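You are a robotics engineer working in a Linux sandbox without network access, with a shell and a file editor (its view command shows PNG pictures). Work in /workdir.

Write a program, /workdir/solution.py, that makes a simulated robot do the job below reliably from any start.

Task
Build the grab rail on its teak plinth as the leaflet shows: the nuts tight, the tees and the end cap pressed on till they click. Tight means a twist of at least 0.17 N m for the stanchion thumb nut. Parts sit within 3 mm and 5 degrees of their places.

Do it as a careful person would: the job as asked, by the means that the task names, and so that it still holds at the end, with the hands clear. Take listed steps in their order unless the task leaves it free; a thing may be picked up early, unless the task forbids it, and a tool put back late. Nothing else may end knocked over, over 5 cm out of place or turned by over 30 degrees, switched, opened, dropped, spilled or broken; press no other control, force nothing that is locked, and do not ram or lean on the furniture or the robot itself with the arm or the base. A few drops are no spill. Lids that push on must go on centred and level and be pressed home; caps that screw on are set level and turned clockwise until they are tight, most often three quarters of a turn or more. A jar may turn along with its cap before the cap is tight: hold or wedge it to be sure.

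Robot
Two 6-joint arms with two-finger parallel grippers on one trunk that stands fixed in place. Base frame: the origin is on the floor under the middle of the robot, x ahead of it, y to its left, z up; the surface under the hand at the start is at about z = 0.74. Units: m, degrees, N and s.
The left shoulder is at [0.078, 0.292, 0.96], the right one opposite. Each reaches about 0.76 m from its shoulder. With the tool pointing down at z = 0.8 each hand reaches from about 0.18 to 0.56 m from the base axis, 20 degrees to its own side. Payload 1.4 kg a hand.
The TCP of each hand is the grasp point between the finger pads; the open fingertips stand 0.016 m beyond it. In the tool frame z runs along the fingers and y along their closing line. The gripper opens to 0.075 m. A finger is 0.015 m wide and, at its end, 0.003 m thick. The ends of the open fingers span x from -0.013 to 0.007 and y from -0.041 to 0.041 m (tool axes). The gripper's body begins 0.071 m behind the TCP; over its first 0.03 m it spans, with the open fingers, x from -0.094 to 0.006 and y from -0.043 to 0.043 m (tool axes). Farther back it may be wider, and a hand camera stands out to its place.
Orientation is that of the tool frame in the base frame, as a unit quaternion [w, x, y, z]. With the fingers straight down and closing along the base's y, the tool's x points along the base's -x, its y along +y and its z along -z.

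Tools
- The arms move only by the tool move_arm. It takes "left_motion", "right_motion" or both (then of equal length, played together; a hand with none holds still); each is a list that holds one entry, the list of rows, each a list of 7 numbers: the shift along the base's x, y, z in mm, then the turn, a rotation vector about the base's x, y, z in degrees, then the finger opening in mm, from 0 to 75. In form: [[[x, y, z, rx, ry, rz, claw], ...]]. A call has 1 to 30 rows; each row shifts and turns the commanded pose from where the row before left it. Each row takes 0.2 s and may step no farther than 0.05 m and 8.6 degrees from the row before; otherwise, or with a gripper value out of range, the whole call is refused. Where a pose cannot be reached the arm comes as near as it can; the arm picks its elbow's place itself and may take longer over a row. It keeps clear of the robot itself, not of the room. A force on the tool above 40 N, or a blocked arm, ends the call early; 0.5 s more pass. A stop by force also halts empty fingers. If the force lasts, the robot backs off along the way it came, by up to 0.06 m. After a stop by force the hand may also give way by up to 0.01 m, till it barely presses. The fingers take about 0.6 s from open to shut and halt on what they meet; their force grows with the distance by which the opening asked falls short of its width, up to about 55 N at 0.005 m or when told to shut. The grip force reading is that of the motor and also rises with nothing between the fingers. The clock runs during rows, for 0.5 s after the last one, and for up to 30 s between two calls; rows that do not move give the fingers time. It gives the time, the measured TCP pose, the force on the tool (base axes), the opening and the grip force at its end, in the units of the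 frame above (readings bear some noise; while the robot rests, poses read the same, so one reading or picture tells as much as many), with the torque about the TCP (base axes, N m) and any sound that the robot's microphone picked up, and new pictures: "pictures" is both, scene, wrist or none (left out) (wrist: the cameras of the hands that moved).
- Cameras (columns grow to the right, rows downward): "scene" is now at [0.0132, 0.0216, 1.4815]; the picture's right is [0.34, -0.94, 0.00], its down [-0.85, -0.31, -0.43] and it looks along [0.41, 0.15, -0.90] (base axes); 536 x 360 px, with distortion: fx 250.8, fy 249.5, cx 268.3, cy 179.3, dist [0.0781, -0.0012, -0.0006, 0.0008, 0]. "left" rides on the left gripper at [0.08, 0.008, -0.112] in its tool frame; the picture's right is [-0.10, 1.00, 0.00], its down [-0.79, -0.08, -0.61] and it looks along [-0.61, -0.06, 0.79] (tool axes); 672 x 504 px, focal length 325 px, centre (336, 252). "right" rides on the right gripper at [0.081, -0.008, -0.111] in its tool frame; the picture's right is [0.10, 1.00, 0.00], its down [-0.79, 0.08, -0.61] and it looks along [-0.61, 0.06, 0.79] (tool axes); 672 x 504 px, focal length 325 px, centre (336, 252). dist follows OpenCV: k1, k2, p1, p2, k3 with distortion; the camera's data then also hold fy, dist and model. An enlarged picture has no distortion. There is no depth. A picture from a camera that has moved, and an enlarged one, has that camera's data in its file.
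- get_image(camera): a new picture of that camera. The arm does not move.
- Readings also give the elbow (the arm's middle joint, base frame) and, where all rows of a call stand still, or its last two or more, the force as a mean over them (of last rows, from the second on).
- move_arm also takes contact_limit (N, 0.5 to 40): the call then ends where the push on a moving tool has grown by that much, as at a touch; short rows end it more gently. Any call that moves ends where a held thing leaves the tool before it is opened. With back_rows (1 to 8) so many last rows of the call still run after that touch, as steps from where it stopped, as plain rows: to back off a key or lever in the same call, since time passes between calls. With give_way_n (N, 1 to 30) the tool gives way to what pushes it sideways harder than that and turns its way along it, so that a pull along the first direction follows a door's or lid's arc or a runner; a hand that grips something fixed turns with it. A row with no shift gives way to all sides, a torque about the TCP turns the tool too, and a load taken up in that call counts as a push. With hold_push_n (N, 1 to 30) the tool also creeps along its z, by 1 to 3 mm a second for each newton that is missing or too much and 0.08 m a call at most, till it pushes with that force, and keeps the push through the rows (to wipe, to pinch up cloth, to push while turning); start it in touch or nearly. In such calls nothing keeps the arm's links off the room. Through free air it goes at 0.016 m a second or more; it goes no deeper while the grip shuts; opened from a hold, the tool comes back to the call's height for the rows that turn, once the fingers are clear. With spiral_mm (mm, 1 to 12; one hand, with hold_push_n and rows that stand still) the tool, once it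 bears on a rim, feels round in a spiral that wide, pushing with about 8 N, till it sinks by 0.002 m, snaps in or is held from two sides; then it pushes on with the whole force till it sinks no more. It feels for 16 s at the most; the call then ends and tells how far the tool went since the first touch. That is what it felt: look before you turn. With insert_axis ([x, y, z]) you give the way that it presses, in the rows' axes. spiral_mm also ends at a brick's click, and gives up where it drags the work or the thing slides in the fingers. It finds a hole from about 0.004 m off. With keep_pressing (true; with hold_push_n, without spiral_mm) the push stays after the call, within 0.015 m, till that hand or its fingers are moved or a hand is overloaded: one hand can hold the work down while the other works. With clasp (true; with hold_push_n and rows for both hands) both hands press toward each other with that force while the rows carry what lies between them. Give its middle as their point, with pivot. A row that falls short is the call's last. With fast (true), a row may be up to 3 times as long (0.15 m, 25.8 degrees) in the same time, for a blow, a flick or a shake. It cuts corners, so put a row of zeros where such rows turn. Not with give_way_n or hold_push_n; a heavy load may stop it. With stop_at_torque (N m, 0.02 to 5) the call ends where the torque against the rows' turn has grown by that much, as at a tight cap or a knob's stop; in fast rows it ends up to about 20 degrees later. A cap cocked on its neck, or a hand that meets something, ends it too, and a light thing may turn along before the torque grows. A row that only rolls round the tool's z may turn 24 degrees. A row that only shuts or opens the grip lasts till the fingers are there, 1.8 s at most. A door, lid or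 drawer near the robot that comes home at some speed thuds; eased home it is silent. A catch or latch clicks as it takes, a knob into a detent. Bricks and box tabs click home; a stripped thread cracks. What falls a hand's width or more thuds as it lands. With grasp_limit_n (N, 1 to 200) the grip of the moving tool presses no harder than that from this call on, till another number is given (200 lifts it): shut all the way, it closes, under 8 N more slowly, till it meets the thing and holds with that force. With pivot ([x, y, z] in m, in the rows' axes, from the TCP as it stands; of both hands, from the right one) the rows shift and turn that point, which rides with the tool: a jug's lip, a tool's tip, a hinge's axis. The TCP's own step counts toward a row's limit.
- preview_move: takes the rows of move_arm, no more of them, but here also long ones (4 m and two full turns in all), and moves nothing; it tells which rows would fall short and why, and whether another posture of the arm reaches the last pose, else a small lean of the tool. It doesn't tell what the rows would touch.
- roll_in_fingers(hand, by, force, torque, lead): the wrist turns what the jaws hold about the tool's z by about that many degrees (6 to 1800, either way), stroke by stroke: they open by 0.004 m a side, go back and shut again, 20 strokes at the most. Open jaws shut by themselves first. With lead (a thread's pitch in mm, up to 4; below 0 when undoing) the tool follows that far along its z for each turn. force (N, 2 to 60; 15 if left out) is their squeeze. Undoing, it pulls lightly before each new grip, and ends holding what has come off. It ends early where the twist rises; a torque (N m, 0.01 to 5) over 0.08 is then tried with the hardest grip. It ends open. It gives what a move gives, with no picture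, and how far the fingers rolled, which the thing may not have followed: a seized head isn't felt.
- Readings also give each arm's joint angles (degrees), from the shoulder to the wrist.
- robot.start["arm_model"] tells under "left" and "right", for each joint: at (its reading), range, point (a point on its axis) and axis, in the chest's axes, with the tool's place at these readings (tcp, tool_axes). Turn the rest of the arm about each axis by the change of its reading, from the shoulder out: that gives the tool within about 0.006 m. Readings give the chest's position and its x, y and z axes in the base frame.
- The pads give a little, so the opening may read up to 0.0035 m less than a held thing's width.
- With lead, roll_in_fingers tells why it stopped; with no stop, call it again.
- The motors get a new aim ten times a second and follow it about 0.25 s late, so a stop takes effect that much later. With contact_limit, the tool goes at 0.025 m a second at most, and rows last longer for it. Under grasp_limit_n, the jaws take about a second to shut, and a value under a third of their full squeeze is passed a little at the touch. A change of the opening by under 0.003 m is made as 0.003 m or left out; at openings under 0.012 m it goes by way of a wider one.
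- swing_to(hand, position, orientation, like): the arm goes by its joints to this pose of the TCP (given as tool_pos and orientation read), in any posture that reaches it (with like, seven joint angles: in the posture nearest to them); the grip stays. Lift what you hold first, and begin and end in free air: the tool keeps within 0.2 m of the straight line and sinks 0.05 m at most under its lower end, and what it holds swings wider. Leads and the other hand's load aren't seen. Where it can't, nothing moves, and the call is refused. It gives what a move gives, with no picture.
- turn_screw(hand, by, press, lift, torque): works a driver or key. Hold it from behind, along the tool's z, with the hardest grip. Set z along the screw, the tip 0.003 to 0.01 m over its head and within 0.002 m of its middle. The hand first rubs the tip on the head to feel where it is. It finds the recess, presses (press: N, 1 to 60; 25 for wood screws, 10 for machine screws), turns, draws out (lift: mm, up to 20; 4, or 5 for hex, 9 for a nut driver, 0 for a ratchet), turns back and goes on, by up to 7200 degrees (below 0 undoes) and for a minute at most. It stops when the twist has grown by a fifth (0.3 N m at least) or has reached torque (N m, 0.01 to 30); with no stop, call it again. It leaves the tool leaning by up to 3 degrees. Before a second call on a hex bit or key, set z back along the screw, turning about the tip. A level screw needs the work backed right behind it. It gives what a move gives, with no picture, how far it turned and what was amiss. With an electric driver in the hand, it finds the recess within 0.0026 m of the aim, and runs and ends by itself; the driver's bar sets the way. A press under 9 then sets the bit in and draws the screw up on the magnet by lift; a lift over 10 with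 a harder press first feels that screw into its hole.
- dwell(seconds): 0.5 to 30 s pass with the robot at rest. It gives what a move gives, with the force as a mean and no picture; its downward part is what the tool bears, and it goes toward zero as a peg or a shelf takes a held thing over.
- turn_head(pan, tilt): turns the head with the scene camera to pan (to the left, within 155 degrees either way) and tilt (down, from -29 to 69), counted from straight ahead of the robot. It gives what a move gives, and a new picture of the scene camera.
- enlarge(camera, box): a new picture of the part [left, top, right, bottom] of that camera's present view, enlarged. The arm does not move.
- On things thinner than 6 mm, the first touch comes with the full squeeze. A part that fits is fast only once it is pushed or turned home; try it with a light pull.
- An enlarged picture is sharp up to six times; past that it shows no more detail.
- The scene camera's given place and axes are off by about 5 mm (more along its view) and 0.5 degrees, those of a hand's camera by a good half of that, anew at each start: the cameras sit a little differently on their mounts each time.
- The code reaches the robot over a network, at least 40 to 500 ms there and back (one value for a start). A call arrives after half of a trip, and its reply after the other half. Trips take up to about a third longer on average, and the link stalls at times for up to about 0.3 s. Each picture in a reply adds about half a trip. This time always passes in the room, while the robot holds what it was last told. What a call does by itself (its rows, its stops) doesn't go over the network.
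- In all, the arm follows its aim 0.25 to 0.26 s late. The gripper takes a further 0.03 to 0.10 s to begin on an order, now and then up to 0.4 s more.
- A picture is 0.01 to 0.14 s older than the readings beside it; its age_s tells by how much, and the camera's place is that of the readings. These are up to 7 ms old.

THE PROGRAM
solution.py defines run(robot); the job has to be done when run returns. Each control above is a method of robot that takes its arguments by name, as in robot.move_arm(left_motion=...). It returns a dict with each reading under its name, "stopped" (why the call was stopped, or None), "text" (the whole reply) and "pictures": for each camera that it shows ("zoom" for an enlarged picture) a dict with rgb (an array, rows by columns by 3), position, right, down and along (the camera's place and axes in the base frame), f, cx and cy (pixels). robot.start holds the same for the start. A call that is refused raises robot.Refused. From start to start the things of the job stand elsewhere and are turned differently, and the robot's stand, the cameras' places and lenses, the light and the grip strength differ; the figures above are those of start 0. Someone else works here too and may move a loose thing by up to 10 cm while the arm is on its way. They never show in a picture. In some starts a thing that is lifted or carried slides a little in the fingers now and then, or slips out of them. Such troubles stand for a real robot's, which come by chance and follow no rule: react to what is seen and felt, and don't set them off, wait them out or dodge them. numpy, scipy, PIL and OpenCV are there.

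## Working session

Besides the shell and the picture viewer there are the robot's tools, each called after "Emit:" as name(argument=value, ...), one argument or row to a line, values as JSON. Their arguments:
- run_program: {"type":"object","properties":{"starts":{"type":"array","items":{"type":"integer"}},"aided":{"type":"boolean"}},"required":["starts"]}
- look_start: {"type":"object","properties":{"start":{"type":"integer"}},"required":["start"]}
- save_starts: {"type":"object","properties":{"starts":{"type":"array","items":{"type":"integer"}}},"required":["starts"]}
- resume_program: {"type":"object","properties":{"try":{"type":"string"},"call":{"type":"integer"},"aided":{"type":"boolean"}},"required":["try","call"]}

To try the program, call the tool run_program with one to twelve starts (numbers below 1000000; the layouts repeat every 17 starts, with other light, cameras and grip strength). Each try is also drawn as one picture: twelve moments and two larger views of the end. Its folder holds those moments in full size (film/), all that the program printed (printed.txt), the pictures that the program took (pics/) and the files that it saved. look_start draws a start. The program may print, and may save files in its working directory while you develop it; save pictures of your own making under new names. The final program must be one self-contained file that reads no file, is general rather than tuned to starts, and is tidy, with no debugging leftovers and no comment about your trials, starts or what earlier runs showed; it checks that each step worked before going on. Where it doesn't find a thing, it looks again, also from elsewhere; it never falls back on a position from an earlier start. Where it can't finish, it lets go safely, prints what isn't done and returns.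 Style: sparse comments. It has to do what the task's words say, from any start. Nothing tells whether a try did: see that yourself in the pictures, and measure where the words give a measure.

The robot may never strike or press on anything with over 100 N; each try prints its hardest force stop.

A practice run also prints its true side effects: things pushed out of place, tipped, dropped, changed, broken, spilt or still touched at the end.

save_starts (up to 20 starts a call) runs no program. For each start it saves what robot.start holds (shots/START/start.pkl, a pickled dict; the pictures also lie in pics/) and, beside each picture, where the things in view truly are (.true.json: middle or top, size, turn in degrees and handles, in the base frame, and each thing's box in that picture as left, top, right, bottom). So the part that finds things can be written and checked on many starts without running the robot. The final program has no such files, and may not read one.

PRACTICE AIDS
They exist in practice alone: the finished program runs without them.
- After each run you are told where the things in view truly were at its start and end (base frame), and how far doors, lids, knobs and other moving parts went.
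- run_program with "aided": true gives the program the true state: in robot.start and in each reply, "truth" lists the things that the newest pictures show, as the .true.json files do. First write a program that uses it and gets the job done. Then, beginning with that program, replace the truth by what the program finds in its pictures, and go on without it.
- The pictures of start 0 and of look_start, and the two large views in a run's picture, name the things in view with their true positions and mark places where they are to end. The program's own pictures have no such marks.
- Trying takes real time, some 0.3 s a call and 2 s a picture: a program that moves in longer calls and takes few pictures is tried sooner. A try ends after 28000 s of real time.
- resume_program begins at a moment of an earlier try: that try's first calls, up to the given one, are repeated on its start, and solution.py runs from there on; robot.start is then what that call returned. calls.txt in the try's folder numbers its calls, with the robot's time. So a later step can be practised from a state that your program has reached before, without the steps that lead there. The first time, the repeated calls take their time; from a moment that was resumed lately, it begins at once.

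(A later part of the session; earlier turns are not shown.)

```bash
cd /workdir && cat src/a_math.py src/b_shapes.py src/d_arm.py
```

```text
import functools
import itertools
import math

import cv2
import numpy as np
from scipy.spatial import ConvexHull
from scipy.spatial.transform import Rotation

MM = 1e-3
DEG = math.pi / 180
UNITS = np.repeat([MM, DEG], 3)
TABLE = 0.74
EX, EY, EZ = np.eye(3)


class Failed(Exception):
    """A step did not work."""


class Missing(Failed):
    """A thing is not where it was thought to be."""


class Stopped(Failed):
    """The robot ended a move early."""


# ---------------------------------------------------------------- poses

def rot(v):
    return cv2.Rodrigues(np.asarray(v, float))[0]


def rotvec(R):
    return Rotation.from_matrix(R).as_rotvec()


def pose(p=(0, 0, 0), R=None):
    T = np.eye(4)
    T[:3, 3] = p
    if R is not None:
        T[:3, :3] = R
    return T


def turn(axis, degrees):
    return pose(R=rot(np.asarray(axis) * degrees * DEG))


def shift(x=0.0, y=0.0, z=0.0):
    return pose((x, y, z))


def twist(x):
    return pose(x[:3], rot(x[3:6]))


def inv(T):
    return pose(-T[:3, :3].T @ T[:3, 3], T[:3, :3].T)


def apply(T, P):
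    return np.asarray(P) @ T[:3, :3].T + T[:3, 3]


def gap(A, B):
    """Shift and rotation vector, in base axes, that take pose A to pose B."""
    return np.r_[B[:3, 3] - A[:3, 3], rotvec(B[:3, :3] @ A[:3, :3].T)]


def moved(T, d):
    return pose(T[:3, 3] + d[:3], rot(d[3:]) @ T[:3, :3])


def heading(v):
    return math.degrees(math.atan2(v[1], v[0]))


def wrap(degrees, period=360):
    return (degrees + period / 2) % period - period / 2


def norm(v):
    return float(np.linalg.norm(v))


# ---------------------------------------------------------------- shapes (sizes in mm)

class Solid:
    """A convex body; look names the look of its outline, or is None if it only hides things."""

    def __init__(self, points, look=None):
        hull = ConvexHull(points)
        self.points, self.look = hull.points[hull.vertices], look
        self.planes = np.unique(hull.equations.round(5), axis=0)
        self.faces = hull.points[hull.simplices]

    def hides(self, eye, P, margin):
        a = self.planes[:, :3] @ eye + self.planes[:, 3] - margin
        b = (P - eye) @ self.planes[:, :3].T
        t = -a / np.where(np.abs(b) < 1e-12, 1e-12, b)
        return np.maximum(np.where(b < 0, t, 0).max(1), 0) < np.minimum(np.where(b >= 0, t, 1).min(1), 1)

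    def distance(self, P):
        return (P @ self.planes[:, :3].T + self.planes[:, 3]).max(-1)

    def skin(self, spacing):
        points = [self.points]
        for face in self.faces:
            n = math.ceil(np.linalg.norm(face - np.roll(face, 1, 0), axis=1).max() / (0.6 * spacing))
            points.append(np.array([(i, j, n - i - j) for i in range(n + 1) for j in range(n + 1 - i)]) @ face / n)
        points = np.vstack(points)
        return points[np.unique(np.round(points / spacing), axis=0, return_index=True)[1]]


class Shape:
    """Convex solids, and rims: circles that show as edges from the side their normal points to."""

    def __init__(self, solids, rims=(), spacing=6 * MM):
        self.solids, self.rims, self.spacing = list(solids), list(rims), spacing
        self.points = np.vstack([solid.points for solid in self.solids])
        self.low, self.high = self.points.min(0), self.points.max(0)
        self.middle, self.radius = (self.low + self.high) / 2, norm(self.high - self.low) / 2

    def skin(self):
        return np.vstack([solid.skin(self.spacing) for solid in self.solids])

    def plain(self):
        """The same shape, taking any edge for its outline: glare can wash a colour out."""
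        return Shape([Solid(solid.points, solid.look and 'any') for solid in self.solids], self.rims)


def circle(radius, z, x=0.0, y=0.0, n=32):
    a = np.arange(n) * 2 * math.pi / n
    return np.c_[x + radius * np.cos(a), y + radius * np.sin(a), np.full(n, z)] * MM


def lathe(profile, x=0.0, y=0.0, n=32):
    return np.vstack([circle(radius, z, x, y, n) for radius, z in profile])


def along_y(points):
    return points[:, [1, 2, 0]]


def box(x, y, z):
    return np.array(list(itertools.product(x, y, z))) * MM


def rounded_box(x, y, z, radius):
    ball = np.array([v for v in itertools.product((-2, -1, 0, 1, 2), repeat=3) if max(map(abs, v)) == 2], float)
    ball *= radius * MM / np.linalg.norm(ball, axis=1)[:, None]
    inner = box(*[(a + radius, b - radius) for a, b in (x, y, z)])
    return (inner[:, None] + ball).reshape(-1, 3)


def finger(side):
    """Slices of a finger: tool z, back edge, thickness."""
    slices = [(16.5, -5, 3), (0, -22, 7), (-22, -43, 13), (-38, -62, 19), (-52, -95, 24), (-68, -95, 24)]
    return Shape([Solid(np.vstack([box((back, 7), (0, side * thick), (z,)) for z, back, thick in pair]))
                  for pair in (slices[:3], slices[2:4], slices[3:])], spacing=5 * MM)


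SIDES = (1, -1)
FINGERS = [finger(side) for side in SIDES]
FINGERTIPS = box((-5, 7), (0,), (16.5,))
PALM = Shape([Solid(box((-95, 7), (-43, 43), (-90, -60))), Solid(box((-90, -68), (-16, 16), (-107, -88))),
              Solid(lathe([(30, -150), (30, -88)], -43, 0, 12))], spacing=12 * MM)
LENS = Shape([Solid(box((-12, 12), (-12, 12), (-16, 10))), Solid(box((-4, 4), (-4, 4), (-8, 0)) + np.repeat(
    [[0, 0, 0], [0.009, 0.075, 0.055]], 4, axis=0))], spacing=8 * MM)
BALL = Shape([Solid(rounded_box((-55, 55), (-55, 55), (-55, 55), 55))])

PLINTH_TOP, STUD_TOP, PAD_TOP, PLATE_TOP, POST_TOP, RAIL_HEIGHT = 23, 46, 31, 34.5, 97, 112.2
PLINTH = Shape([Solid(rounded_box((-72, 72), (-140, 140), (5, PLINTH_TOP), 3.4), 'warm')]
               + [Solid(lathe([(3.1, PLINTH_TOP), (3.1, 44.6), (1.8, STUD_TOP)], 50 * a, 100 * b, 12), 'stud')
                  for a in SIDES for b in SIDES])
PAD = Shape([Solid(box((-66, 66), (-21, 21), (0, 8)), 'dark')], [(circle(3.75, 8, 50 * a), EZ, 'any') for a in SIDES])
STANCHION = Shape([Solid(box((-64, 64), (-19, 19), (0, 3.5)), 'any'), Solid(lathe([(11, 8.5), (11, 64), (9, 66)]), 'any'),
                   Solid(lathe([(16, 3.5), (12, 8.5)]))],
                  [(circle(3.75, 3.5, 50 * a), EZ, 'any') for a in SIDES] + [(circle(9, 66), EZ, 'any'), (circle(16, 3.5), EZ, 'any')])
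NUT = Shape([Solid(lathe([(11.4, 4), (12.1, 4.7), (12.1, 13.3), (11.4, 14)]), 'gold'), Solid(lathe([(7, 0), (7, 4)]))],
            [(circle(3.2, 14), EZ, 'any')])
TEE = Shape([Solid(along_y(lathe([(15, -20), (15, 20)])), 'any'), Solid(lathe([(14.8, -35), (14.8, -14)]), 'any')],
            [(along_y(circle(12, 18.5 * a)), a * EY, 'any') for a in SIDES] + [(along_y(circle(15, 20 * a)), a * EY, 'any') for a in SIDES]
            + [(circle(11.5, -33.5), -EZ, 'any'), (circle(14.8, -35), -EZ, 'any')])
CAP = Shape([Solid(lathe([(14.5, 0), (14.5, 15.4), (12.1, 21.3), (5, 25.5)]), 'dark')])
GRIP = Shape([Solid(along_y(lathe([(16, -76), (16, 76)])), 'any')], [(along_y(circle(12.5, 74.5 * a)), a * EY, 'any') for a in SIDES])
# The tube's flanks mirror the table, so that it may look thinner than it is.
TUBE_LOOKS = [Shape([Solid(along_y(lathe([(9, -262), (11 - less, -260), (11 - less, 0)])), 'any'),
                     Solid(along_y(lathe([(14.5, 0), (14.5, 14), (12, 20), (5, 23)])), 'any')]) for less in (0, 1, 2)]
TUBE = TUBE_LOOKS[0]
REST = Shape([Solid(box((-52, 52), (-100, 100), (0, 6)), 'any')]
             + [Solid(box((x - half, x + half), (55 * a - 6, 55 * a + 6), (6, top)))
                for a in SIDES for x, half, top in ((-29, 20, 26), (29, 25, 31))])
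LEAFLET = Shape([Solid(np.vstack([box((-96, 96), (-210, 210), (0,)), box((0,), (-210, 210), (265,))]), 'any')])

ROBOT_PLATE = Shape([Solid(box((-70, 155.5), (-408, 408), (870, 893)), 'any')])
ROBOT_MAST = Shape([Solid(box((-100, 20), (-45, 45), (893, 1550)))])
# The stair's handrail and its post, from the table's near left corner.
STAIR = Shape([Solid(box((-25, 35), (25, 85), (-740, 340))),
               Solid(np.vstack([box((x,), (25, 85), (285 + 0.77 * x, 375 + 0.77 * x)) for x in (-25, 800)]))])


# ---------------------------------------------------------------- arms

JOINTS = [0, 1, 3, 4, 5, 6]
UPRIGHT = np.array([0, 0, 90, 90, 90, 0]) * DEG
STIFFNESS = np.array([80, 80, 80, 20, 15, 15])
DEAD_BAND = np.array([0.24, 0.6, 0.42, 0.37, 0.44, 0.34]) * DEG
# Calibration of an arm: joint offsets, joint play, sag under load, camera mount, arm base.
CALIBRATION = np.r_[[0] * 6, np.array([0.2, 0.1, 0.1, 0.1, 0.12, 0.14]) * DEG, np.array([0.03, 0.03, 0.4]) * DEG, [0] * 12]
CALIBRATION_SPREAD = np.r_[[2 * DEG] * 6, [0.08 * DEG] * 6, np.array([0.06, 0.06, 0.3]) * DEG,
                           [2.5 * MM] * 3, [0.3 * DEG] * 3, [1.5 * MM] * 3, [0.2 * DEG] * 3]


def from_quaternion(w, x, y, z):
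    return Rotation.from_quat([x, y, z, w]).as_matrix()


class Arm:
    """Kinematics of one arm. Joint angles are those that the motors read; poses are true ones."""

    def __init__(self, name, start):
        model, chest = start['arm_model'][name], np.array(start['chest position'])
        self.name = name
        self.limits = np.radians(model['range'])[JOINTS].T
        self.set_zero(np.radians(model['at'])[JOINTS], np.array(model['axis'])[JOINTS], np.array(model['point'])[JOINTS] + chest,
                      pose(model['tcp'] + chest, Rotation.from_matrix(np.array(model['tool_axes']).T).as_matrix()))
        self.mount = inv(self.home) @ View(start['pictures'][name]).pose
        self.q = self.zero
        home, axes, points = self.chain(UPRIGHT)
        self.set_zero(UPRIGHT, axes, points, home)
        self.calibration = CALIBRATION.copy()
        self.hold()
        self.motion, self.sides, self.lag, self.run_ups = np.zeros(6), np.ones(6), np.zeros(6), 0
        self.claw, self.width = 75.0, start[name + '_width'] / MM
        self.force, self.torque = np.zeros(3), np.zeros(3)
        self.load, self.busy, self.weight = None, False, 0.0

    def hold(self):
        """Takes the present pose for the commanded one, which is about right after a stop."""
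        self.aim, self.command, self.in_step = self.q.copy(), self.chain(self.q)[0], False

    def set_zero(self, zero, axes, points, home):
        self.zero, self.axes, self.points, self.home = zero, axes / np.linalg.norm(axes, axis=1)[:, None], points, home
        self.screws = np.zeros((6, 4, 4))
        for screw, axis, point in zip(self.screws, self.axes, points):
            screw[:3, :3], screw[:3, 3] = np.cross(np.eye(3), axis), np.cross(point, axis)
        self.wrist = np.r_[points[5, :2], points[4, 2]]

    def chain(self, q):
        """Tool pose, joint axes and joint points of an ideal arm."""
        angle = (q - self.zero)[..., None, None]
        steps = np.eye(4) + np.sin(angle) * self.screws + (1 - np.cos(angle)) * (self.screws @ self.screws)
        for i in range(1, 6):
            steps[..., i, :, :] = steps[..., i - 1, :, :] @ steps[..., i, :, :]
        axes = (steps[..., :3, :3] @ self.axes[..., None])[..., 0]
        points = (steps[..., :3, :3] @ self.points[..., None])[..., 0] + steps[..., :3, 3]
        return steps[..., 5, :, :] @ self.home, axes, points

    def jacobian(self, q, point):
        _, axes, points = self.chain(q)
        return np.vstack([np.cross(axes, point - points).T, axes.T])

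    def bend(self, q, motion, calibration):
        """True minus read joint angles."""
        T, axes, points = self.chain(q + calibration[:6])
        masses = [(1.3, (points[..., 1, :] + points[..., 2, :]) / 2), (1.0, (points[..., 2, :] + points[..., 3, :]) / 2),
                  (0.45, points[..., 4, :]), (0.4, points[..., 5, :]), (0.6, points[..., 5, :] + 0.04 * T[..., :3, 2])]
        torque = np.zeros(q.shape)
        for last, (mass, centre) in enumerate(masses, 2):
            arm = centre[..., None, :] - points
            torque[..., :last] += 9.8 * mass * (axes[..., 1] * arm[..., 0] - axes[..., 0] * arm[..., 1])[..., :last]
        sag = np.r_[0, calibration[12:15], calibration[14], 0]
        return calibration[:6] + calibration[6:12] * np.clip(torque / 0.12 - motion, -1, 1) + sag * torque

    def true_chain(self, q, motion=0.0, calibration=None):
        calibration = self.calibration if calibration is None else calibration
        T, _, points = self.chain(q + self.bend(q, motion, calibration))
        base = shift(*self.points[0]) @ twist(calibration[21:]) @ shift(*-self.points[0])
        return base @ T, apply(base, points)

    def tool(self):
        return self.true_chain(self.q, self.motion)[0]

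    def camera_mount(self, calibration=None):
        return self.mount @ twist((self.calibration if calibration is None else calibration)[15:21])

    def camera(self, calibration=None):
        return self.true_chain(self.q, self.motion, calibration)[0] @ self.camera_mount(calibration)

    def solve(self, T, motion=0.0):
        """Joint angles for tool poses; NaN where the arm is too short."""
        T = shift(*self.points[0]) @ inv(twist(self.calibration[21:])) @ shift(*-self.points[0]) @ T @ inv(self.home)
        wrist = T[..., :3, :3] @ self.wrist + T[..., :3, 3] - self.points[0]
        azimuth = np.arctan2(wrist[..., 1], wrist[..., 0])
        rows = (T[..., 0, :3] + 1j * T[..., 1, :3]) * np.exp(-1j * azimuth)[..., None]
        R = np.stack([rows.real, rows.imag, T[..., 2, :3]], -2)
        pitch, lean = np.arctan2(R[..., 0, 2], R[..., 2, 2]), -np.arcsin(np.clip(R[..., 1, 2], -1, 1))
        roll = np.arctan2(R[..., 1, 0], R[..., 1, 1])
        # In the arm's plane, points are complex numbers: height + i * reach.
        shoulder, elbow, knuckle, end = ((p - self.points[0]) @ (1j, 0, 1) for p in (*self.points[1:4], self.wrist))
        span = wrist[..., 2] + 1j * np.hypot(wrist[..., 0], wrist[..., 1]) - (end - knuckle) * np.exp(1j * pitch) - shoulder
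        upper, fore = elbow - shoulder, knuckle - elbow
        cosine = (abs(span) ** 2 - abs(upper) ** 2 - abs(fore) ** 2) / (2 * abs(upper) * abs(fore))
        fold = np.arccos(np.where(abs(cosine) < 1, cosine, np.nan)) - np.angle(fore / upper)
        lift = np.angle(span * np.conj(upper + fore * np.exp(1j * fold)))
        q = UPRIGHT + np.stack([azimuth * self.axes[0, 2], lift, fold, wrap(pitch - lift - fold, 2 * math.pi),
                                lean * self.axes[4, 0], roll * self.axes[5, 2]], -1)
        return q - self.bend(q - self.calibration[:6], motion, self.calibration)

    def room(self, q):
        """Degrees left to the nearest joint limit or to a stretched elbow."""
        low = np.r_[self.limits[0, :2], 17 * DEG, self.limits[0, 3:]]
        return np.nan_to_num(np.minimum(q - low, self.limits[1] - q).min(-1) / DEG, nan=-99)

    def read(self, reply):
        q = np.radians(reply[self.name + '_joint angles'])[JOINTS]
        T = self.chain(q)[0]
        weight = np.repeat([1 / (0.1 * MM), 1 / (0.04 * DEG)], 3)
        J = self.jacobian(q, T[:3, 3]) * weight[:, None]
        error = gap(T, pose(reply[self.name + '_tool_pos'], from_quaternion(*reply[self.name + '_orientation']))) * weight
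        self.follow(q + np.linalg.solve(J.T @ J + np.eye(6) / (0.03 * DEG) ** 2, J.T @ error))
        self.width = reply[self.name + '_width'] / MM
        self.force, self.torque = np.array(reply[self.name + '_ft_force']), np.array(reply[self.name + '_ft_torque'])

    def follow(self, q):
        """Keeps track of the side of its play on which each joint lies."""
        self.motion = np.clip(self.motion + (q - self.q) / np.maximum(self.calibration[6:12], 0.05 * DEG), -1, 1)
        self.q = q

    def middle(self):
        """The angles that give the present pose with each joint in the middle of its play."""
        return self.q + self.bend(self.q, self.motion, self.calibration) - self.bend(self.q, 0.0, self.calibration)

    def lead(self, path):
        """Aims that make the joints follow a path, in spite of friction and play."""
        side, last, sides = np.zeros(6), self.middle(), []
        for q in path:
            side = np.where(np.abs(q - last) > 0.04 * DEG, np.sign(q - last), side)
            last = np.where(np.abs(q - last) > 0.04 * DEG, q, last)
            sides.append(side)
        sides = np.array(sides)
        return np.where(sides == 0, self.q + np.clip(self.aim - self.q, -DEAD_BAND, DEAD_BAND), self.aims(path, sides))

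    def aims(self, q, sides):
        aims = q + self.bend(q, 0.0, self.calibration) - self.bend(q, sides, self.calibration) + sides * DEAD_BAND
        if self.load:
            T, axes, points = self.chain(q)
            lever = (T @ self.load.grip @ np.r_[self.load.shape.middle, 1])[..., None, :3] - points
            aims += self.weight * np.cross(axes, lever)[..., 2] / STIFFNESS
        return aims

    def steps(self, waypoints, length, angle):
        """Joint waypoints cut into steps of at most this many mm and degrees."""
        path = []
        for a, b in zip(waypoints[:-1], waypoints[1:]):
            T = self.chain(np.linspace(a, b, 9))[0]
            moves = np.array([gap(A, B) for A, B in zip(T[:-1], T[1:])])
            count = max(8 * np.linalg.norm(moves[:, :3], axis=1).max() / (length * MM),
                        8 * np.linalg.norm(moves[:, 3:], axis=1).max() / (angle * DEG), np.abs(b - a).max() / (1.6 * angle * DEG))
            path += list(np.linspace(a, b, math.ceil(count + 1e-6) + 1)[1:])


class Body:
    """The calls to the robot, with both arms' readings and commanded poses kept up to date."""

    def __init__(self, robot):
        self.robot = robot
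        self.arms = self.left, self.right = Arm('left', robot.start), Arm('right', robot.start)
        self.heard = ''
        self.heed(robot.start)

    def heed(self, reply):
        for arm in self.arms:
            arm.read(reply)
        self.heard += ' '.join(line for line in reply['text'].splitlines() if line.startswith(('sound', 'heard')))
        return reply

    def rows(self, arm, aims):
        """Rows in whole tenths of a mm, as the robot takes them, and the commanded pose that they end at."""
        command, rows = arm.command, []
        for T, opening in zip(arm.chain(aims[:, :6])[0], aims[:, 6]):
            step = gap(command, T) / UNITS
            rows.append([*step[:3].round(1), *step[3:].round(2), opening])
            command = moved(command, rows[-1][:6] * UNITS)
        return np.array(rows), command

    def fit_rows(self, aims, stride):
        """Gives the arms' rows an opening, makes them equal in number, and splits those that are too long."""
        count = max(map(len, aims.values()))
        aims = {arm: np.vstack([rows] + [rows[-1]] * (count - len(rows))) for arm, rows in aims.items()}
        aims = {arm: rows if rows.shape[1] > 6 else np.c_[rows, [arm.claw] * count] for arm, rows in aims.items()}
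        rows = np.array([self.rows(arm, rows)[0] for arm, rows in aims.items()]) / stride
        size = np.maximum(np.linalg.norm(rows[..., :3], axis=-1) / 48, np.linalg.norm(rows[..., 3:6], axis=-1) / 8.3).max(0)
        at = np.concatenate([k + np.linspace(0, 1, int(n) + 2)[1:] for k, n in enumerate(size)])
        return {arm: np.array([np.interp(at, np.arange(count + 1), column) for column in np.vstack([[*arm.aim, rows[0, 6]], rows]).T]).T
                for arm, rows in aims.items()}, len(at)

    def play(self, aims, **options):
        """Sends each arm's rows of aims (six angles, perhaps an opening); raises Stopped if the robot ends the call early."""
        aims, count = self.fit_rows(aims, 3 if options.get('fast') else 1)
        for first in range(0, count, 30):
            part = {arm: rows[first:first + 30] for arm, rows in aims.items()}
            sent = {arm: self.rows(arm, rows) for arm, rows in part.items()}
            reply = self.robot.move_arm(**{arm.name + '_motion': [rows.tolist()] for arm, (rows, _) in sent.items()}, **options)
            for arm, rows in part.items():
                arm.claw = rows[-1, 6]
                if not reply['stopped']:
                    for aim in rows[:-1, :6] if np.abs(rows[:, :6] - arm.q).max() > 3 * DEG else []:
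                        arm.follow(aim)
                    arm.aim, arm.command = rows[-1, :6], sent[arm][1]
            self.heed(reply)
            if reply['stopped']:
                for arm in part:
                    arm.hold()
                raise Stopped(reply['stopped'])
        return reply

    def regain_step(self, arm):
        """Makes the commanded pose known again."""
        arm.hold()
        x, y, z, w = Rotation.from_matrix(arm.command[:3, :3]).as_quat()
        self.heed(self.robot.swing_to(hand=arm.name, position=arm.command[:3, 3].tolist(), orientation=[w, x, y, z]))
        arm.in_step = True

    def follow(self, arm, waypoints, length=42, angle=7, rest=0):
        path = arm.steps([arm.middle(), *waypoints], length, angle)
        aims = arm.lead(path)
        return self.play({arm: np.vstack([aims] + [aims[-1]] * rest)})

    def look(self, arm):
        view = View(self.robot.get_image(camera=arm.name)['pictures'][arm.name])
        T = view.pose @ inv(arm.mount)
        now = arm.chain(arm.q)[0]
        J = arm.jacobian(arm.q, now[:3, 3])
        arm.follow(arm.q + np.linalg.solve(J.T @ J + 1e-4 * np.eye(6), J.T @ gap(now, T)))
        view.pose = arm.camera()
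        return view
```

```bash
cd /workdir && cat src/c_vision.py src/e_world.py
```

```text
# ---------------------------------------------------------------- pictures

class View:
    """A picture without distortion, and its camera's pose."""

    def __init__(self, picture):
        self.rgb = np.asarray(picture['rgb'], np.float32)
        self.f, self.centre = picture['f'], np.array([picture['cx'], picture['cy']], float)
        axes = np.array([picture['right'], picture['down'], picture['along']], float).T
        self.pose = pose(picture['position'], Rotation.from_matrix(axes).as_matrix())
        self.size = np.array(self.rgb.shape[1::-1])

    def project(self, P):
        return P[..., :2] / np.maximum(P[..., 2:], 1e-3) * self.f + self.centre

    def inside(self, uv, margin):
        return np.all((uv >= margin) & (uv <= self.size - 1 - margin), axis=-1)

    def sample(self, uv):
        uv = uv.astype(np.float32)
        return cv2.remap(self.rgb, uv[..., 0], uv[..., 1], cv2.INTER_LINEAR, borderMode=cv2.BORDER_REPLICATE)


def overhead(views, low, high, height):
    """What cameras in one place see of a level plane, as one picture from above with a pixel per mm."""
    x, y = np.meshgrid(np.arange(low[0], high[0], MM), np.arange(high[1], low[1], -MM))
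    P = np.stack([x, y, np.full(x.shape, height)], -1)
    rgb, best = np.zeros(P.shape, np.float32), np.full(x.shape, -np.inf)
    for view in views:
        uv = view.project(apply(inv(view.pose), P))
        inset = np.minimum(uv, view.size - 1 - uv).min(-1)
        rgb[inset > best] = view.sample(uv)[inset > best]
        best = np.maximum(best, inset)
    eye = views[0].pose[:3, 3]
    top = View(dict(rgb=rgb, position=eye, right=EX, down=-EY, along=-EZ, f=(eye[2] - height) / MM,
                    cx=(eye[0] - low[0]) / MM, cy=(high[1] - eye[1]) / MM))
    top.places, top.valid = P, best > 0
    return top


def may_hide(front, front_radius, back, back_radius):
    along = np.clip(front @ back / (back @ back), 0, 1)
    return norm(front - along * back) < front_radius + along * back_radius + 5 * MM


def outline(shape, T, view, blockers, spacing):
    """Visible edge points of a shape posed at T in the camera: places, image normals, looks."""
    eye = inv(T)[:3, 3]
    chains = []
    for solid in shape.solids:
        P = apply(T, solid.points)
        if solid.look and P[:, 2].min() > 5 * MM:
            hull = cv2.convexHull(view.project(P).astype(np.float32), returnPoints=False)[:, 0]
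            chains.append((solid.points[hull], solid.look, solid))
    for points, normal, look in shape.rims:
        if normal @ (eye - points[0]) > 0.25 * norm(eye - points[0]) and apply(T, points)[:, 2].min() > 5 * MM:
            chains.append((points, look, None))
    sight = apply(T, shape.middle)
    blockers = [(other, B, margin) for other, B, margin in blockers if may_hide(apply(B, other.middle), other.radius, sight, shape.radius)]
    places, normals, looks = [np.zeros((0, 3))], [np.zeros((0, 2))], []
    for points, look, owner in chains:
        points = np.vstack([points, points[:1]])
        P = apply(T, points)
        uv = view.project(P)
        step = np.diff(uv, axis=0)
        length = np.hypot(*step.T) + 1e-9
        run = np.r_[0, np.cumsum(length)]
        at = np.arange(spacing / 2, run[-1], min(spacing, run[-1] / 24))
        i = np.searchsorted(run, at) - 1
        s = (at - run[i]) / length[i]
        s = s / P[i + 1, 2] / (s / P[i + 1, 2] + (1 - s) / P[i, 2])
        place = points[i] + s[:, None] * (points[i + 1] - points[i])
        side = np.sign(np.sum(uv[:-1, 0] * uv[1:, 1] - uv[1:, 0] * uv[:-1, 1]))
        normal = side * np.c_[step[i, 1], -step[i, 0]] / length[i, None]
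        seen = view.inside(view.project(apply(T, place)), 3)
        place, normal = place[seen], normal[seen]
        seen = np.ones(len(place), bool)
        for other in shape.solids:
            if other is not owner:
                seen &= ~other.hides(eye, place, 0.3 * MM if owner else -0.3 * MM)
        for other, B, margin in blockers:
            to_other = inv(B) @ T
            for solid in other.solids:
                seen &= ~solid.hides(apply(to_other, eye), apply(to_other, place), margin)
        places.append(place[seen])
        normals.append(normal[seen])
        looks += [look] * int(seen.sum())
    return np.vstack(places), np.vstack(normals), np.array(looks)


def edge_strength(colours, step, look):
    """How much a step in colour, from inside outward, looks like an edge with this look."""
    red, green, blue = np.moveaxis(step / (colours + 12), -1, 0)
    if look == 'warm':
        return 1.6 * (green - red)
    if look == 'gold':
        return blue - 0.6 * red - 0.4 * green
    if look == 'stud':
        return red - blue
    if look == 'dark':
        return step[..., 1] / 90
    return np.sqrt(np.mean(step ** 2, -1) / (0.5 * colours.mean(-1) + 80) ** 2 + 4 * (red - green) ** 2)


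def search(top, shape, poses, reach, blockers=()):
    """Slides a shape's outline over an overhead picture; gives (score, shifted pose) for each pose."""
    reach = round(reach / MM)
    colours = cv2.GaussianBlur(top.rgb, (0, 0), 0.8)
    dy, dx = np.gradient(colours, axis=(0, 1))
    to_camera = inv(top.pose)
    blockers = [(other, to_camera @ B, margin) for other, B, margin in blockers]

    @functools.cache
    def response(look, direction):
        c, s = math.cos(direction * math.pi / 8), math.sin(direction * math.pi / 8)
        strength = edge_strength(colours, c * dx + s * dy, look) - 0.8 * np.abs(edge_strength(colours, c * dy - s * dx, look))
        strength = np.tanh(np.maximum(strength, 0) / 0.05).astype(np.float32) * top.valid
        return np.pad(cv2.blur(cv2.dilate(strength, np.ones((2, 2))), (2, 2), anchor=(0, 0)), reach)

    found = []
    for T in poses:
        P, normals, looks = outline(shape, to_camera @ T, top, blockers, 3 + shape.radius / (25 * MM))
        uv = np.round(top.project(apply(to_camera @ T, P))).astype(int)
        directions = np.round(np.arctan2(normals[:, 1], normals[:, 0]) * 8 / math.pi).astype(int)
        score = np.zeros((2 * reach + 1,) * 2, np.float32)
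        for (u, v), look, direction in zip(uv, looks, directions):
            score += response(look, direction % (8 if look == 'any' else 16))[v:v + 2 * reach + 1, u:u + 2 * reach + 1]
        v, u = np.unravel_index(score.argmax(), score.shape)
        found.append((score[v, u] / (len(uv) + 5), shift((u - reach) * MM, (reach - v) * MM) @ T))
    return sorted(found, key=lambda item: -item[0])


def slide(view, shape, poses, reach, blockers):
    middle = apply(poses[0], shape.middle)
    half = 1.3 * shape.radius + reach + 8 * MM
    return search(overhead([view], middle - half, middle + half, middle[2]), shape, poses, reach, blockers)


def find_edges(view, uv, normals, looks, reach):
    """Distance along each normal to the best edge within reach, and its weight."""
    pitch = max(1.0, reach / 14)
    along = np.arange(-math.ceil(reach / pitch) - 3, math.ceil(reach / pitch) + 4) * pitch
    lines = uv[:, None] + along[None, :, None] * normals[:, None]
    across = normals[:, None, ::-1] * (1, -1) * pitch
    colours = sum(view.sample(lines + k * across) for k in (-2, -1, 0, 1, 2)) / 5
    colours = cv2.GaussianBlur(colours, (5, 1), 0.8)
    strength = np.zeros(colours.shape[:2])
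    for look in set(looks):
        strength[looks == look] = edge_strength(colours[looks == look], np.gradient(colours[looks == look], axis=1), look)
    middle = strength[:, 1:-1]
    peak = (middle >= strength[:, :-2]) & (middle > strength[:, 2:]) & (np.abs(along[1:-1]) <= reach + 0.5)
    score = np.where(peak, np.sqrt(np.maximum(middle, 0)), 0) * np.exp(-0.5 * (along[1:-1] / reach) ** 2)
    best, rows = score.argmax(1) + 1, np.arange(len(uv))
    a, b, c = (strength[rows, best + k] for k in (-1, 0, 1))
    offset = along[best] + pitch * np.clip(0.5 * (a - c) / np.minimum(a - 2 * b + c, -1e-9), -0.5, 0.5)
    return offset, np.clip(b / 0.04 - 0.25, 0, 1) * (score.max(1) > 0)


class Fit:
    """Shifts and turns a frame, within given spreads, until its shapes' outlines lie on a picture's edges.

    parts: (shape, pose in the frame). blockers: (shape, pose, margin) of what may hide them."""

    def __init__(self, view, frame, parts, spread, reaches, blockers=()):
        self.view, self.first, self.parts, self.spread = view, inv(view.pose) @ frame, parts, np.asarray(spread, float)
        self.blockers = [(shape, inv(view.pose) @ T, margin) for shape, T, margin in blockers]
        self.x = np.zeros(6)
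        for reach in reaches:
            self.match(reach * MM)
            self.solve()
        self.seen = self.first @ twist(self.x)
        self.pose = view.pose @ self.seen

    def match(self, reach):
        frame, found = self.first @ twist(self.x), []
        for k, (shape, T) in enumerate(self.parts):
            others = [(other, frame @ B, -0.5 * MM) for i, (other, B) in enumerate(self.parts) if i != k]
            P, normals, looks = outline(shape, frame @ T, self.view, self.blockers + others, 3 + shape.radius / (35 * MM))
            found.append((apply(T, P), normals, looks))
        self.points, self.normals, looks = (np.concatenate(item) for item in zip(*found))
        self.target, self.weight, self.scale = np.zeros(0), np.zeros(0), 1.0
        if len(looks):
            seen = apply(frame, self.points)
            pixels = max(2.2, reach * self.view.f / np.median(seen[:, 2]))
            uv = self.view.project(seen)
            offset, self.weight = find_edges(self.view, uv, self.normals, looks, pixels)
            self.target, self.scale = np.sum(uv * self.normals, 1) + offset, max(0.6, pixels / 4)

    def errors(self, x):
        return np.sum(self.view.project(apply(self.first @ twist(x), self.points)) * self.normals, 1) - self.target

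    def solve(self):
        error = self.errors(self.x)
        J = np.array([(self.errors(self.x + d) - error) / 1e-3 for d in np.diag(self.spread * 1e-3)]).T
        step = np.zeros(6)
        for loose in (3, 2, 1.4, 1, 1, 1):
            # Neighbouring edge points err together, so each counts as a part of one measurement.
            w = 0.25 * self.weight / (1 + ((error + J @ step) / (self.scale * loose)) ** 2) ** 2 / self.scale ** 2
            H = J.T @ (J * w[:, None]) + np.eye(6)
            step = -np.linalg.solve(H, J.T @ (w * error) + self.x / self.spread)
        self.x = self.x + step * self.spread
        self.covariance = np.linalg.inv(H) * np.outer(self.spread, self.spread)
        self.count = float(np.sum(self.weight * (np.abs(error + J @ step) < 2 * self.scale)))
        self.share = self.count / (len(error) + 5)


# ---------------------------------------------------------------- the things and the room

class Kind:
    """A sort of thing: the ways it can lie, and where fingers may pinch it.

    rests: (pose on a level top, period of its turn there). pinches: (point, axis, width, place between the fingers);
    the fingers close along that axis or, on a round thing, across it."""

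    def __init__(self, name, shape, rests, pinches=(), round_=False, squeeze=200, bias=0.15, weight=0.0):
        self.name, self.shape, self.rests, self.pinches = name, shape, rests, pinches
        self.round, self.squeeze, self.bias, self.weight = round_, squeeze, bias, weight


def lying(height, axis, degrees):
    return shift(z=height * MM) @ turn(axis, degrees)


FLAT = np.eye(4)
KINDS = {kind.name: kind for kind in [
    Kind('plinth', PLINTH, [(FLAT, 180)]),
    Kind('rest', REST, [(FLAT, 180)]),
    Kind('leaflet', LEAFLET, [(FLAT, 180)]),
    Kind('pad', PAD, [(FLAT, 180)], [((x, 0, 4), EY, 42, (0, 13)) for x in (0, -14, 14, -28, 28)]),
    Kind('stanchion', STANCHION, [(FLAT, 180)], [((0, 0, 48), EZ, 22, (-2, 2))], True),
    Kind('nut', NUT, [(FLAT, 0)], [((0, 0, 9), EZ, 24.4, (0, 10))], True),
    Kind('tee', TEE, [(lying(15, EY, 90), 360), (lying(35, EY, 0), 180)], [((0, 0, 0), EY, 40, (-3, 3)), ((0, 0, -10), EZ, 50, (-3, 3))]),
    Kind('cap', CAP, [(FLAT, 0)], [((0, 0, 9), EZ, 29, (-1, 10))], True, 40),
    Kind('grip', GRIP, [(lying(16, EY, 0), 180)], [((0, y, 0), EY, 32, (-2, 5)) for y in (-25, -12, -36, 0, 12, 25, 36)], True, 20),
    Kind('tube', TUBE, [(lying(12.5, EX, 0.7), 360)], [((0, y, 0), EY, 22, (-2, 7)) for y in (-112, -100, -124, -88, -136, -76, -64)], True, bias=0.5, weight=3.7),
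]}


class Thing:
    """A thing on the table, in a hand (grip: its pose in the tool frame) or on the plinth (seat: its pose there)."""

    def __init__(self, name, T):
        self.name, self.kind, self.shape = name, KINDS[name], KINDS[name].shape
        self.pose, self.grip, self.seat, self.share = T, None, None, 0.0

    @property
    def middle(self):
        return apply(self.pose, self.shape.middle)


class Grasp:
    """A tool pose in a thing's frame."""

    def __init__(self, tool, width, cost):
        self.tool, self.width, self.cost = tool, width, cost
        self.opening = min(75, width + 15)


def pointing(closing, pitch=0.0):
    """Tool orientation with the fingers closing along a level line; pitch leans the hand toward its camera's side."""
    return turn(EZ, heading(closing) - 90) @ turn(EY, 180 - pitch)


def grasps(kind, T, pitches=range(-40, 56, 5)):
    """The ways to pinch a thing that lies at T. The fingers close level, or rolled a little about a lying round thing."""
    floor = apply(T, kind.shape.points)[:, 2].min()
    found = []
    for rank, (point, axis, width, (x, z)) in enumerate(kind.pinches):
        axis = T[:3, :3] @ axis
        if kind.round and abs(axis[2]) > 0.95:
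            lines = [(rot(EZ * a * DEG) @ EY, 0) for a in range(0, 360, 10)]
        elif abs(axis[2]) > 0.3:
            lines = []
        elif kind.round:
            lines = [(side * np.cross(axis, EZ), roll) for side in SIDES for roll in range(-30, 31, 10)]
        else:
            lines = [(side * axis, 0) for side in SIDES]
        for (line, roll), pitch in itertools.product(lines, pitches):
            tool = shift(*apply(T, np.multiply(point, MM))) @ turn(axis, roll) @ pointing(line, pitch) @ shift(-x * MM, 0, -z * MM)
            tool[2, 3] += max(0, floor + 1.8 * MM - apply(tool, FINGERTIPS)[:, 2].min())
            found.append(Grasp(inv(T) @ tool, width, (pitch / 25) ** 2 + (roll / 15) ** 2 + kind.bias * rank))
    return found


def hand_parts(arm, claw):
    """The shapes of a hand and their poses in its tool frame."""
    return ([(shape, shift(y=side * claw / 2 * MM)) for shape, side in zip(FINGERS, SIDES)]
            + [(PALM, FLAT), (LENS, arm.mount)])


def link_points(points):
    elbow, knuckle = points[..., 2:3, :], points[..., 3:4, :]
    return np.concatenate([elbow + (knuckle - elbow) * np.linspace(0, 1, 5)[:, None],
                           (points[..., 1:2, :] + elbow) / 2, points[..., 4:6, :]], -2)


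class World:
    def __init__(self, arms):
        self.arms, self.things, self.clutter = arms, [], []
        self.corner = np.array([0.22, 0.34])

    def all(self, name):
        return [thing for thing in self.things if thing.name == name]

    @property
    def plinth(self):
        return self.all('plinth')[0]

    def mounted(self):
        return [thing for thing in self.things if thing.seat is not None]

    def settle(self):
        """Moves what is mounted with the plinth, and what is held with its hand."""
        for thing in self.mounted():
            thing.pose = self.plinth.pose @ thing.seat
        for arm in self.arms:
            if arm.load:
                arm.load.pose = arm.tool() @ arm.load.grip

    def obstacles(self, arm, skip=(), alone=False):
        """Shapes, poses and the room to leave round them."""
        self.settle()
        found = [(ROBOT_PLATE, FLAT, 6 * MM), (ROBOT_MAST, FLAT, 6 * MM), (STAIR, shift(*self.corner, TABLE), 12 * MM)]
        found += [(thing.shape, thing.pose, 10 * MM if thing.name == 'leaflet' else 0.0)
                  for thing in self.things if thing is not arm.load and thing not in skip]
        found += [(shape, FLAT, 3 * MM) for shape in self.clutter]
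        for other in self.arms:
            if other is not arm and not alone:
                found += self.arm_shapes(other, other.q, other.claw)
        return found

    def arm_shapes(self, arm, q, claw):
        tool, points = arm.true_chain(q)
        return ([(shape, tool @ T, 6 * MM) for shape, T in hand_parts(arm, claw)]
                + [(BALL, pose(point), 0.0) for point in link_points(points)])

    def clearance(self, arm, q, claw, obstacles, load=None, most=30 * MM):
        """For rows of joint angles, the least distance from the arm and its load (shape, grip) to anything."""
        tool, points = arm.true_chain(np.atleast_2d(q))
        parts = hand_parts(arm, claw) + ([load] if load else [])
        skin = np.vstack([apply(T, shape.skin) for shape, T in parts])
        links = link_points(points)
        P = np.concatenate([skin @ tool[:, :3, :3].transpose(0, 2, 1) + tool[:, None, :3, 3], links], 1)
        radius = np.concatenate([np.full(len(shape.skin), 3 * MM if shape in (PALM, LENS) else 0) for shape, _ in parts]
                                + [np.full(links.shape[1], 48 * MM)])
        least = np.minimum(P[..., 2] - TABLE - radius, most)
        low, high = P.min(1), P.max(1)
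        for shape, T, room in obstacles:
            corners = apply(T, box(*zip(shape.low / MM, shape.high / MM)))
            a, b = corners.min(0) - room - most, corners.max(0) + room + most
            rows = np.flatnonzero(np.all((high > a - 48 * MM) & (low < b + 48 * MM), 1))
            row, column = np.nonzero(np.all((P[rows] + radius[:, None] > a) & (P[rows] - radius[:, None] < b), -1))
            if len(row):
                row = rows[row]
                near = apply(inv(T), P[row, column])
                distance = np.min([solid.distance(near) for solid in shape.solids], 0) - room - radius[column]
                least[row, column] = np.minimum(least[row, column], distance)
        # The robot keeps its hands off its own plate by the poses that it reads.
        read, skin = arm.chain(np.atleast_2d(q))[0], np.vstack([apply(arm.mount, LENS.points), PALM.skin[::3]])
        plate = ROBOT_PLATE.solids[0].distance(skin @ read[:, :3, :3].transpose(0, 2, 1) + read[:, None, :3, 3])
        return np.minimum(least.min(1), plate.min(1) - 4 * MM)

    def route(self, arm, goal, margin=14 * MM):
        """Joint waypoints to the goal that keep clear of everything, as low as that allows."""
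        start, obstacles = arm.middle(), self.obstacles(arm)
        load = (arm.load.shape, arm.load.grip) if arm.load else None
        claw = arm.width if arm.load else max(arm.claw, arm.width)
        ends = self.clearance(arm, [start, goal], claw, obstacles, load) - 1.5 * MM

        def raised(q, height):
            up = arm.solve(shift(z=height) @ arm.true_chain(q)[0])
            return np.clip(up if up[2] > 20 * DEG else q - np.eye(6)[1] * height / 0.6, arm.limits[0] + 4 * DEG, arm.limits[1] - 4 * DEG)

        def detours():
            yield []
            for height in np.array([25, 50, 75, 105, 140, 190]) * MM:
                level = max(arm.true_chain(q)[0][2, 3] for q in (start, goal))
                rise = [level + height - arm.true_chain(q)[0][2, 3] - 25 * MM for q in (start, goal)]
                yield [raised(q, h) for q, h in zip((start, goal), rise) if h > 5 * MM]
            random = np.random.default_rng(0)
            for trial in range(400):
                up = [raised(q, random.uniform(0, 0.1)) for q in (start, goal)]
                via = (up[0] + up[1]) / 2 + (np.array([0, -12, -5, 0, 0, 0]) + random.normal(size=6) * (10 + trial / 10)) * DEG
                yield [q for q in (up[0], via, up[1]) if arm.room(q) > 2]

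        for detour in detours():
            waypoints = [start, *detour, goal]
            if np.isnan(waypoints).any():
                continue
            path = np.vstack([start, arm.steps(waypoints, 14, 4)])
            run = np.r_[0, np.cumsum(np.linalg.norm(np.diff(arm.chain(path)[0][:, :3, 3], axis=0), axis=1))]
            need = np.minimum(margin, np.minimum(ends[0] + 0.2 * run, ends[1] + 0.2 * (run[-1] - run)))
            if all((self.clearance(arm, path[k::4], claw, obstacles, load) >= need[k::4]).all() for k in (2, 0, 1, 3) if len(path) > k):
                return waypoints[1:]
        if margin > 6 * MM:
            return self.route(arm, goal, 5 * MM)
        raise Failed(f'no clear way for the {arm.name} arm')
```

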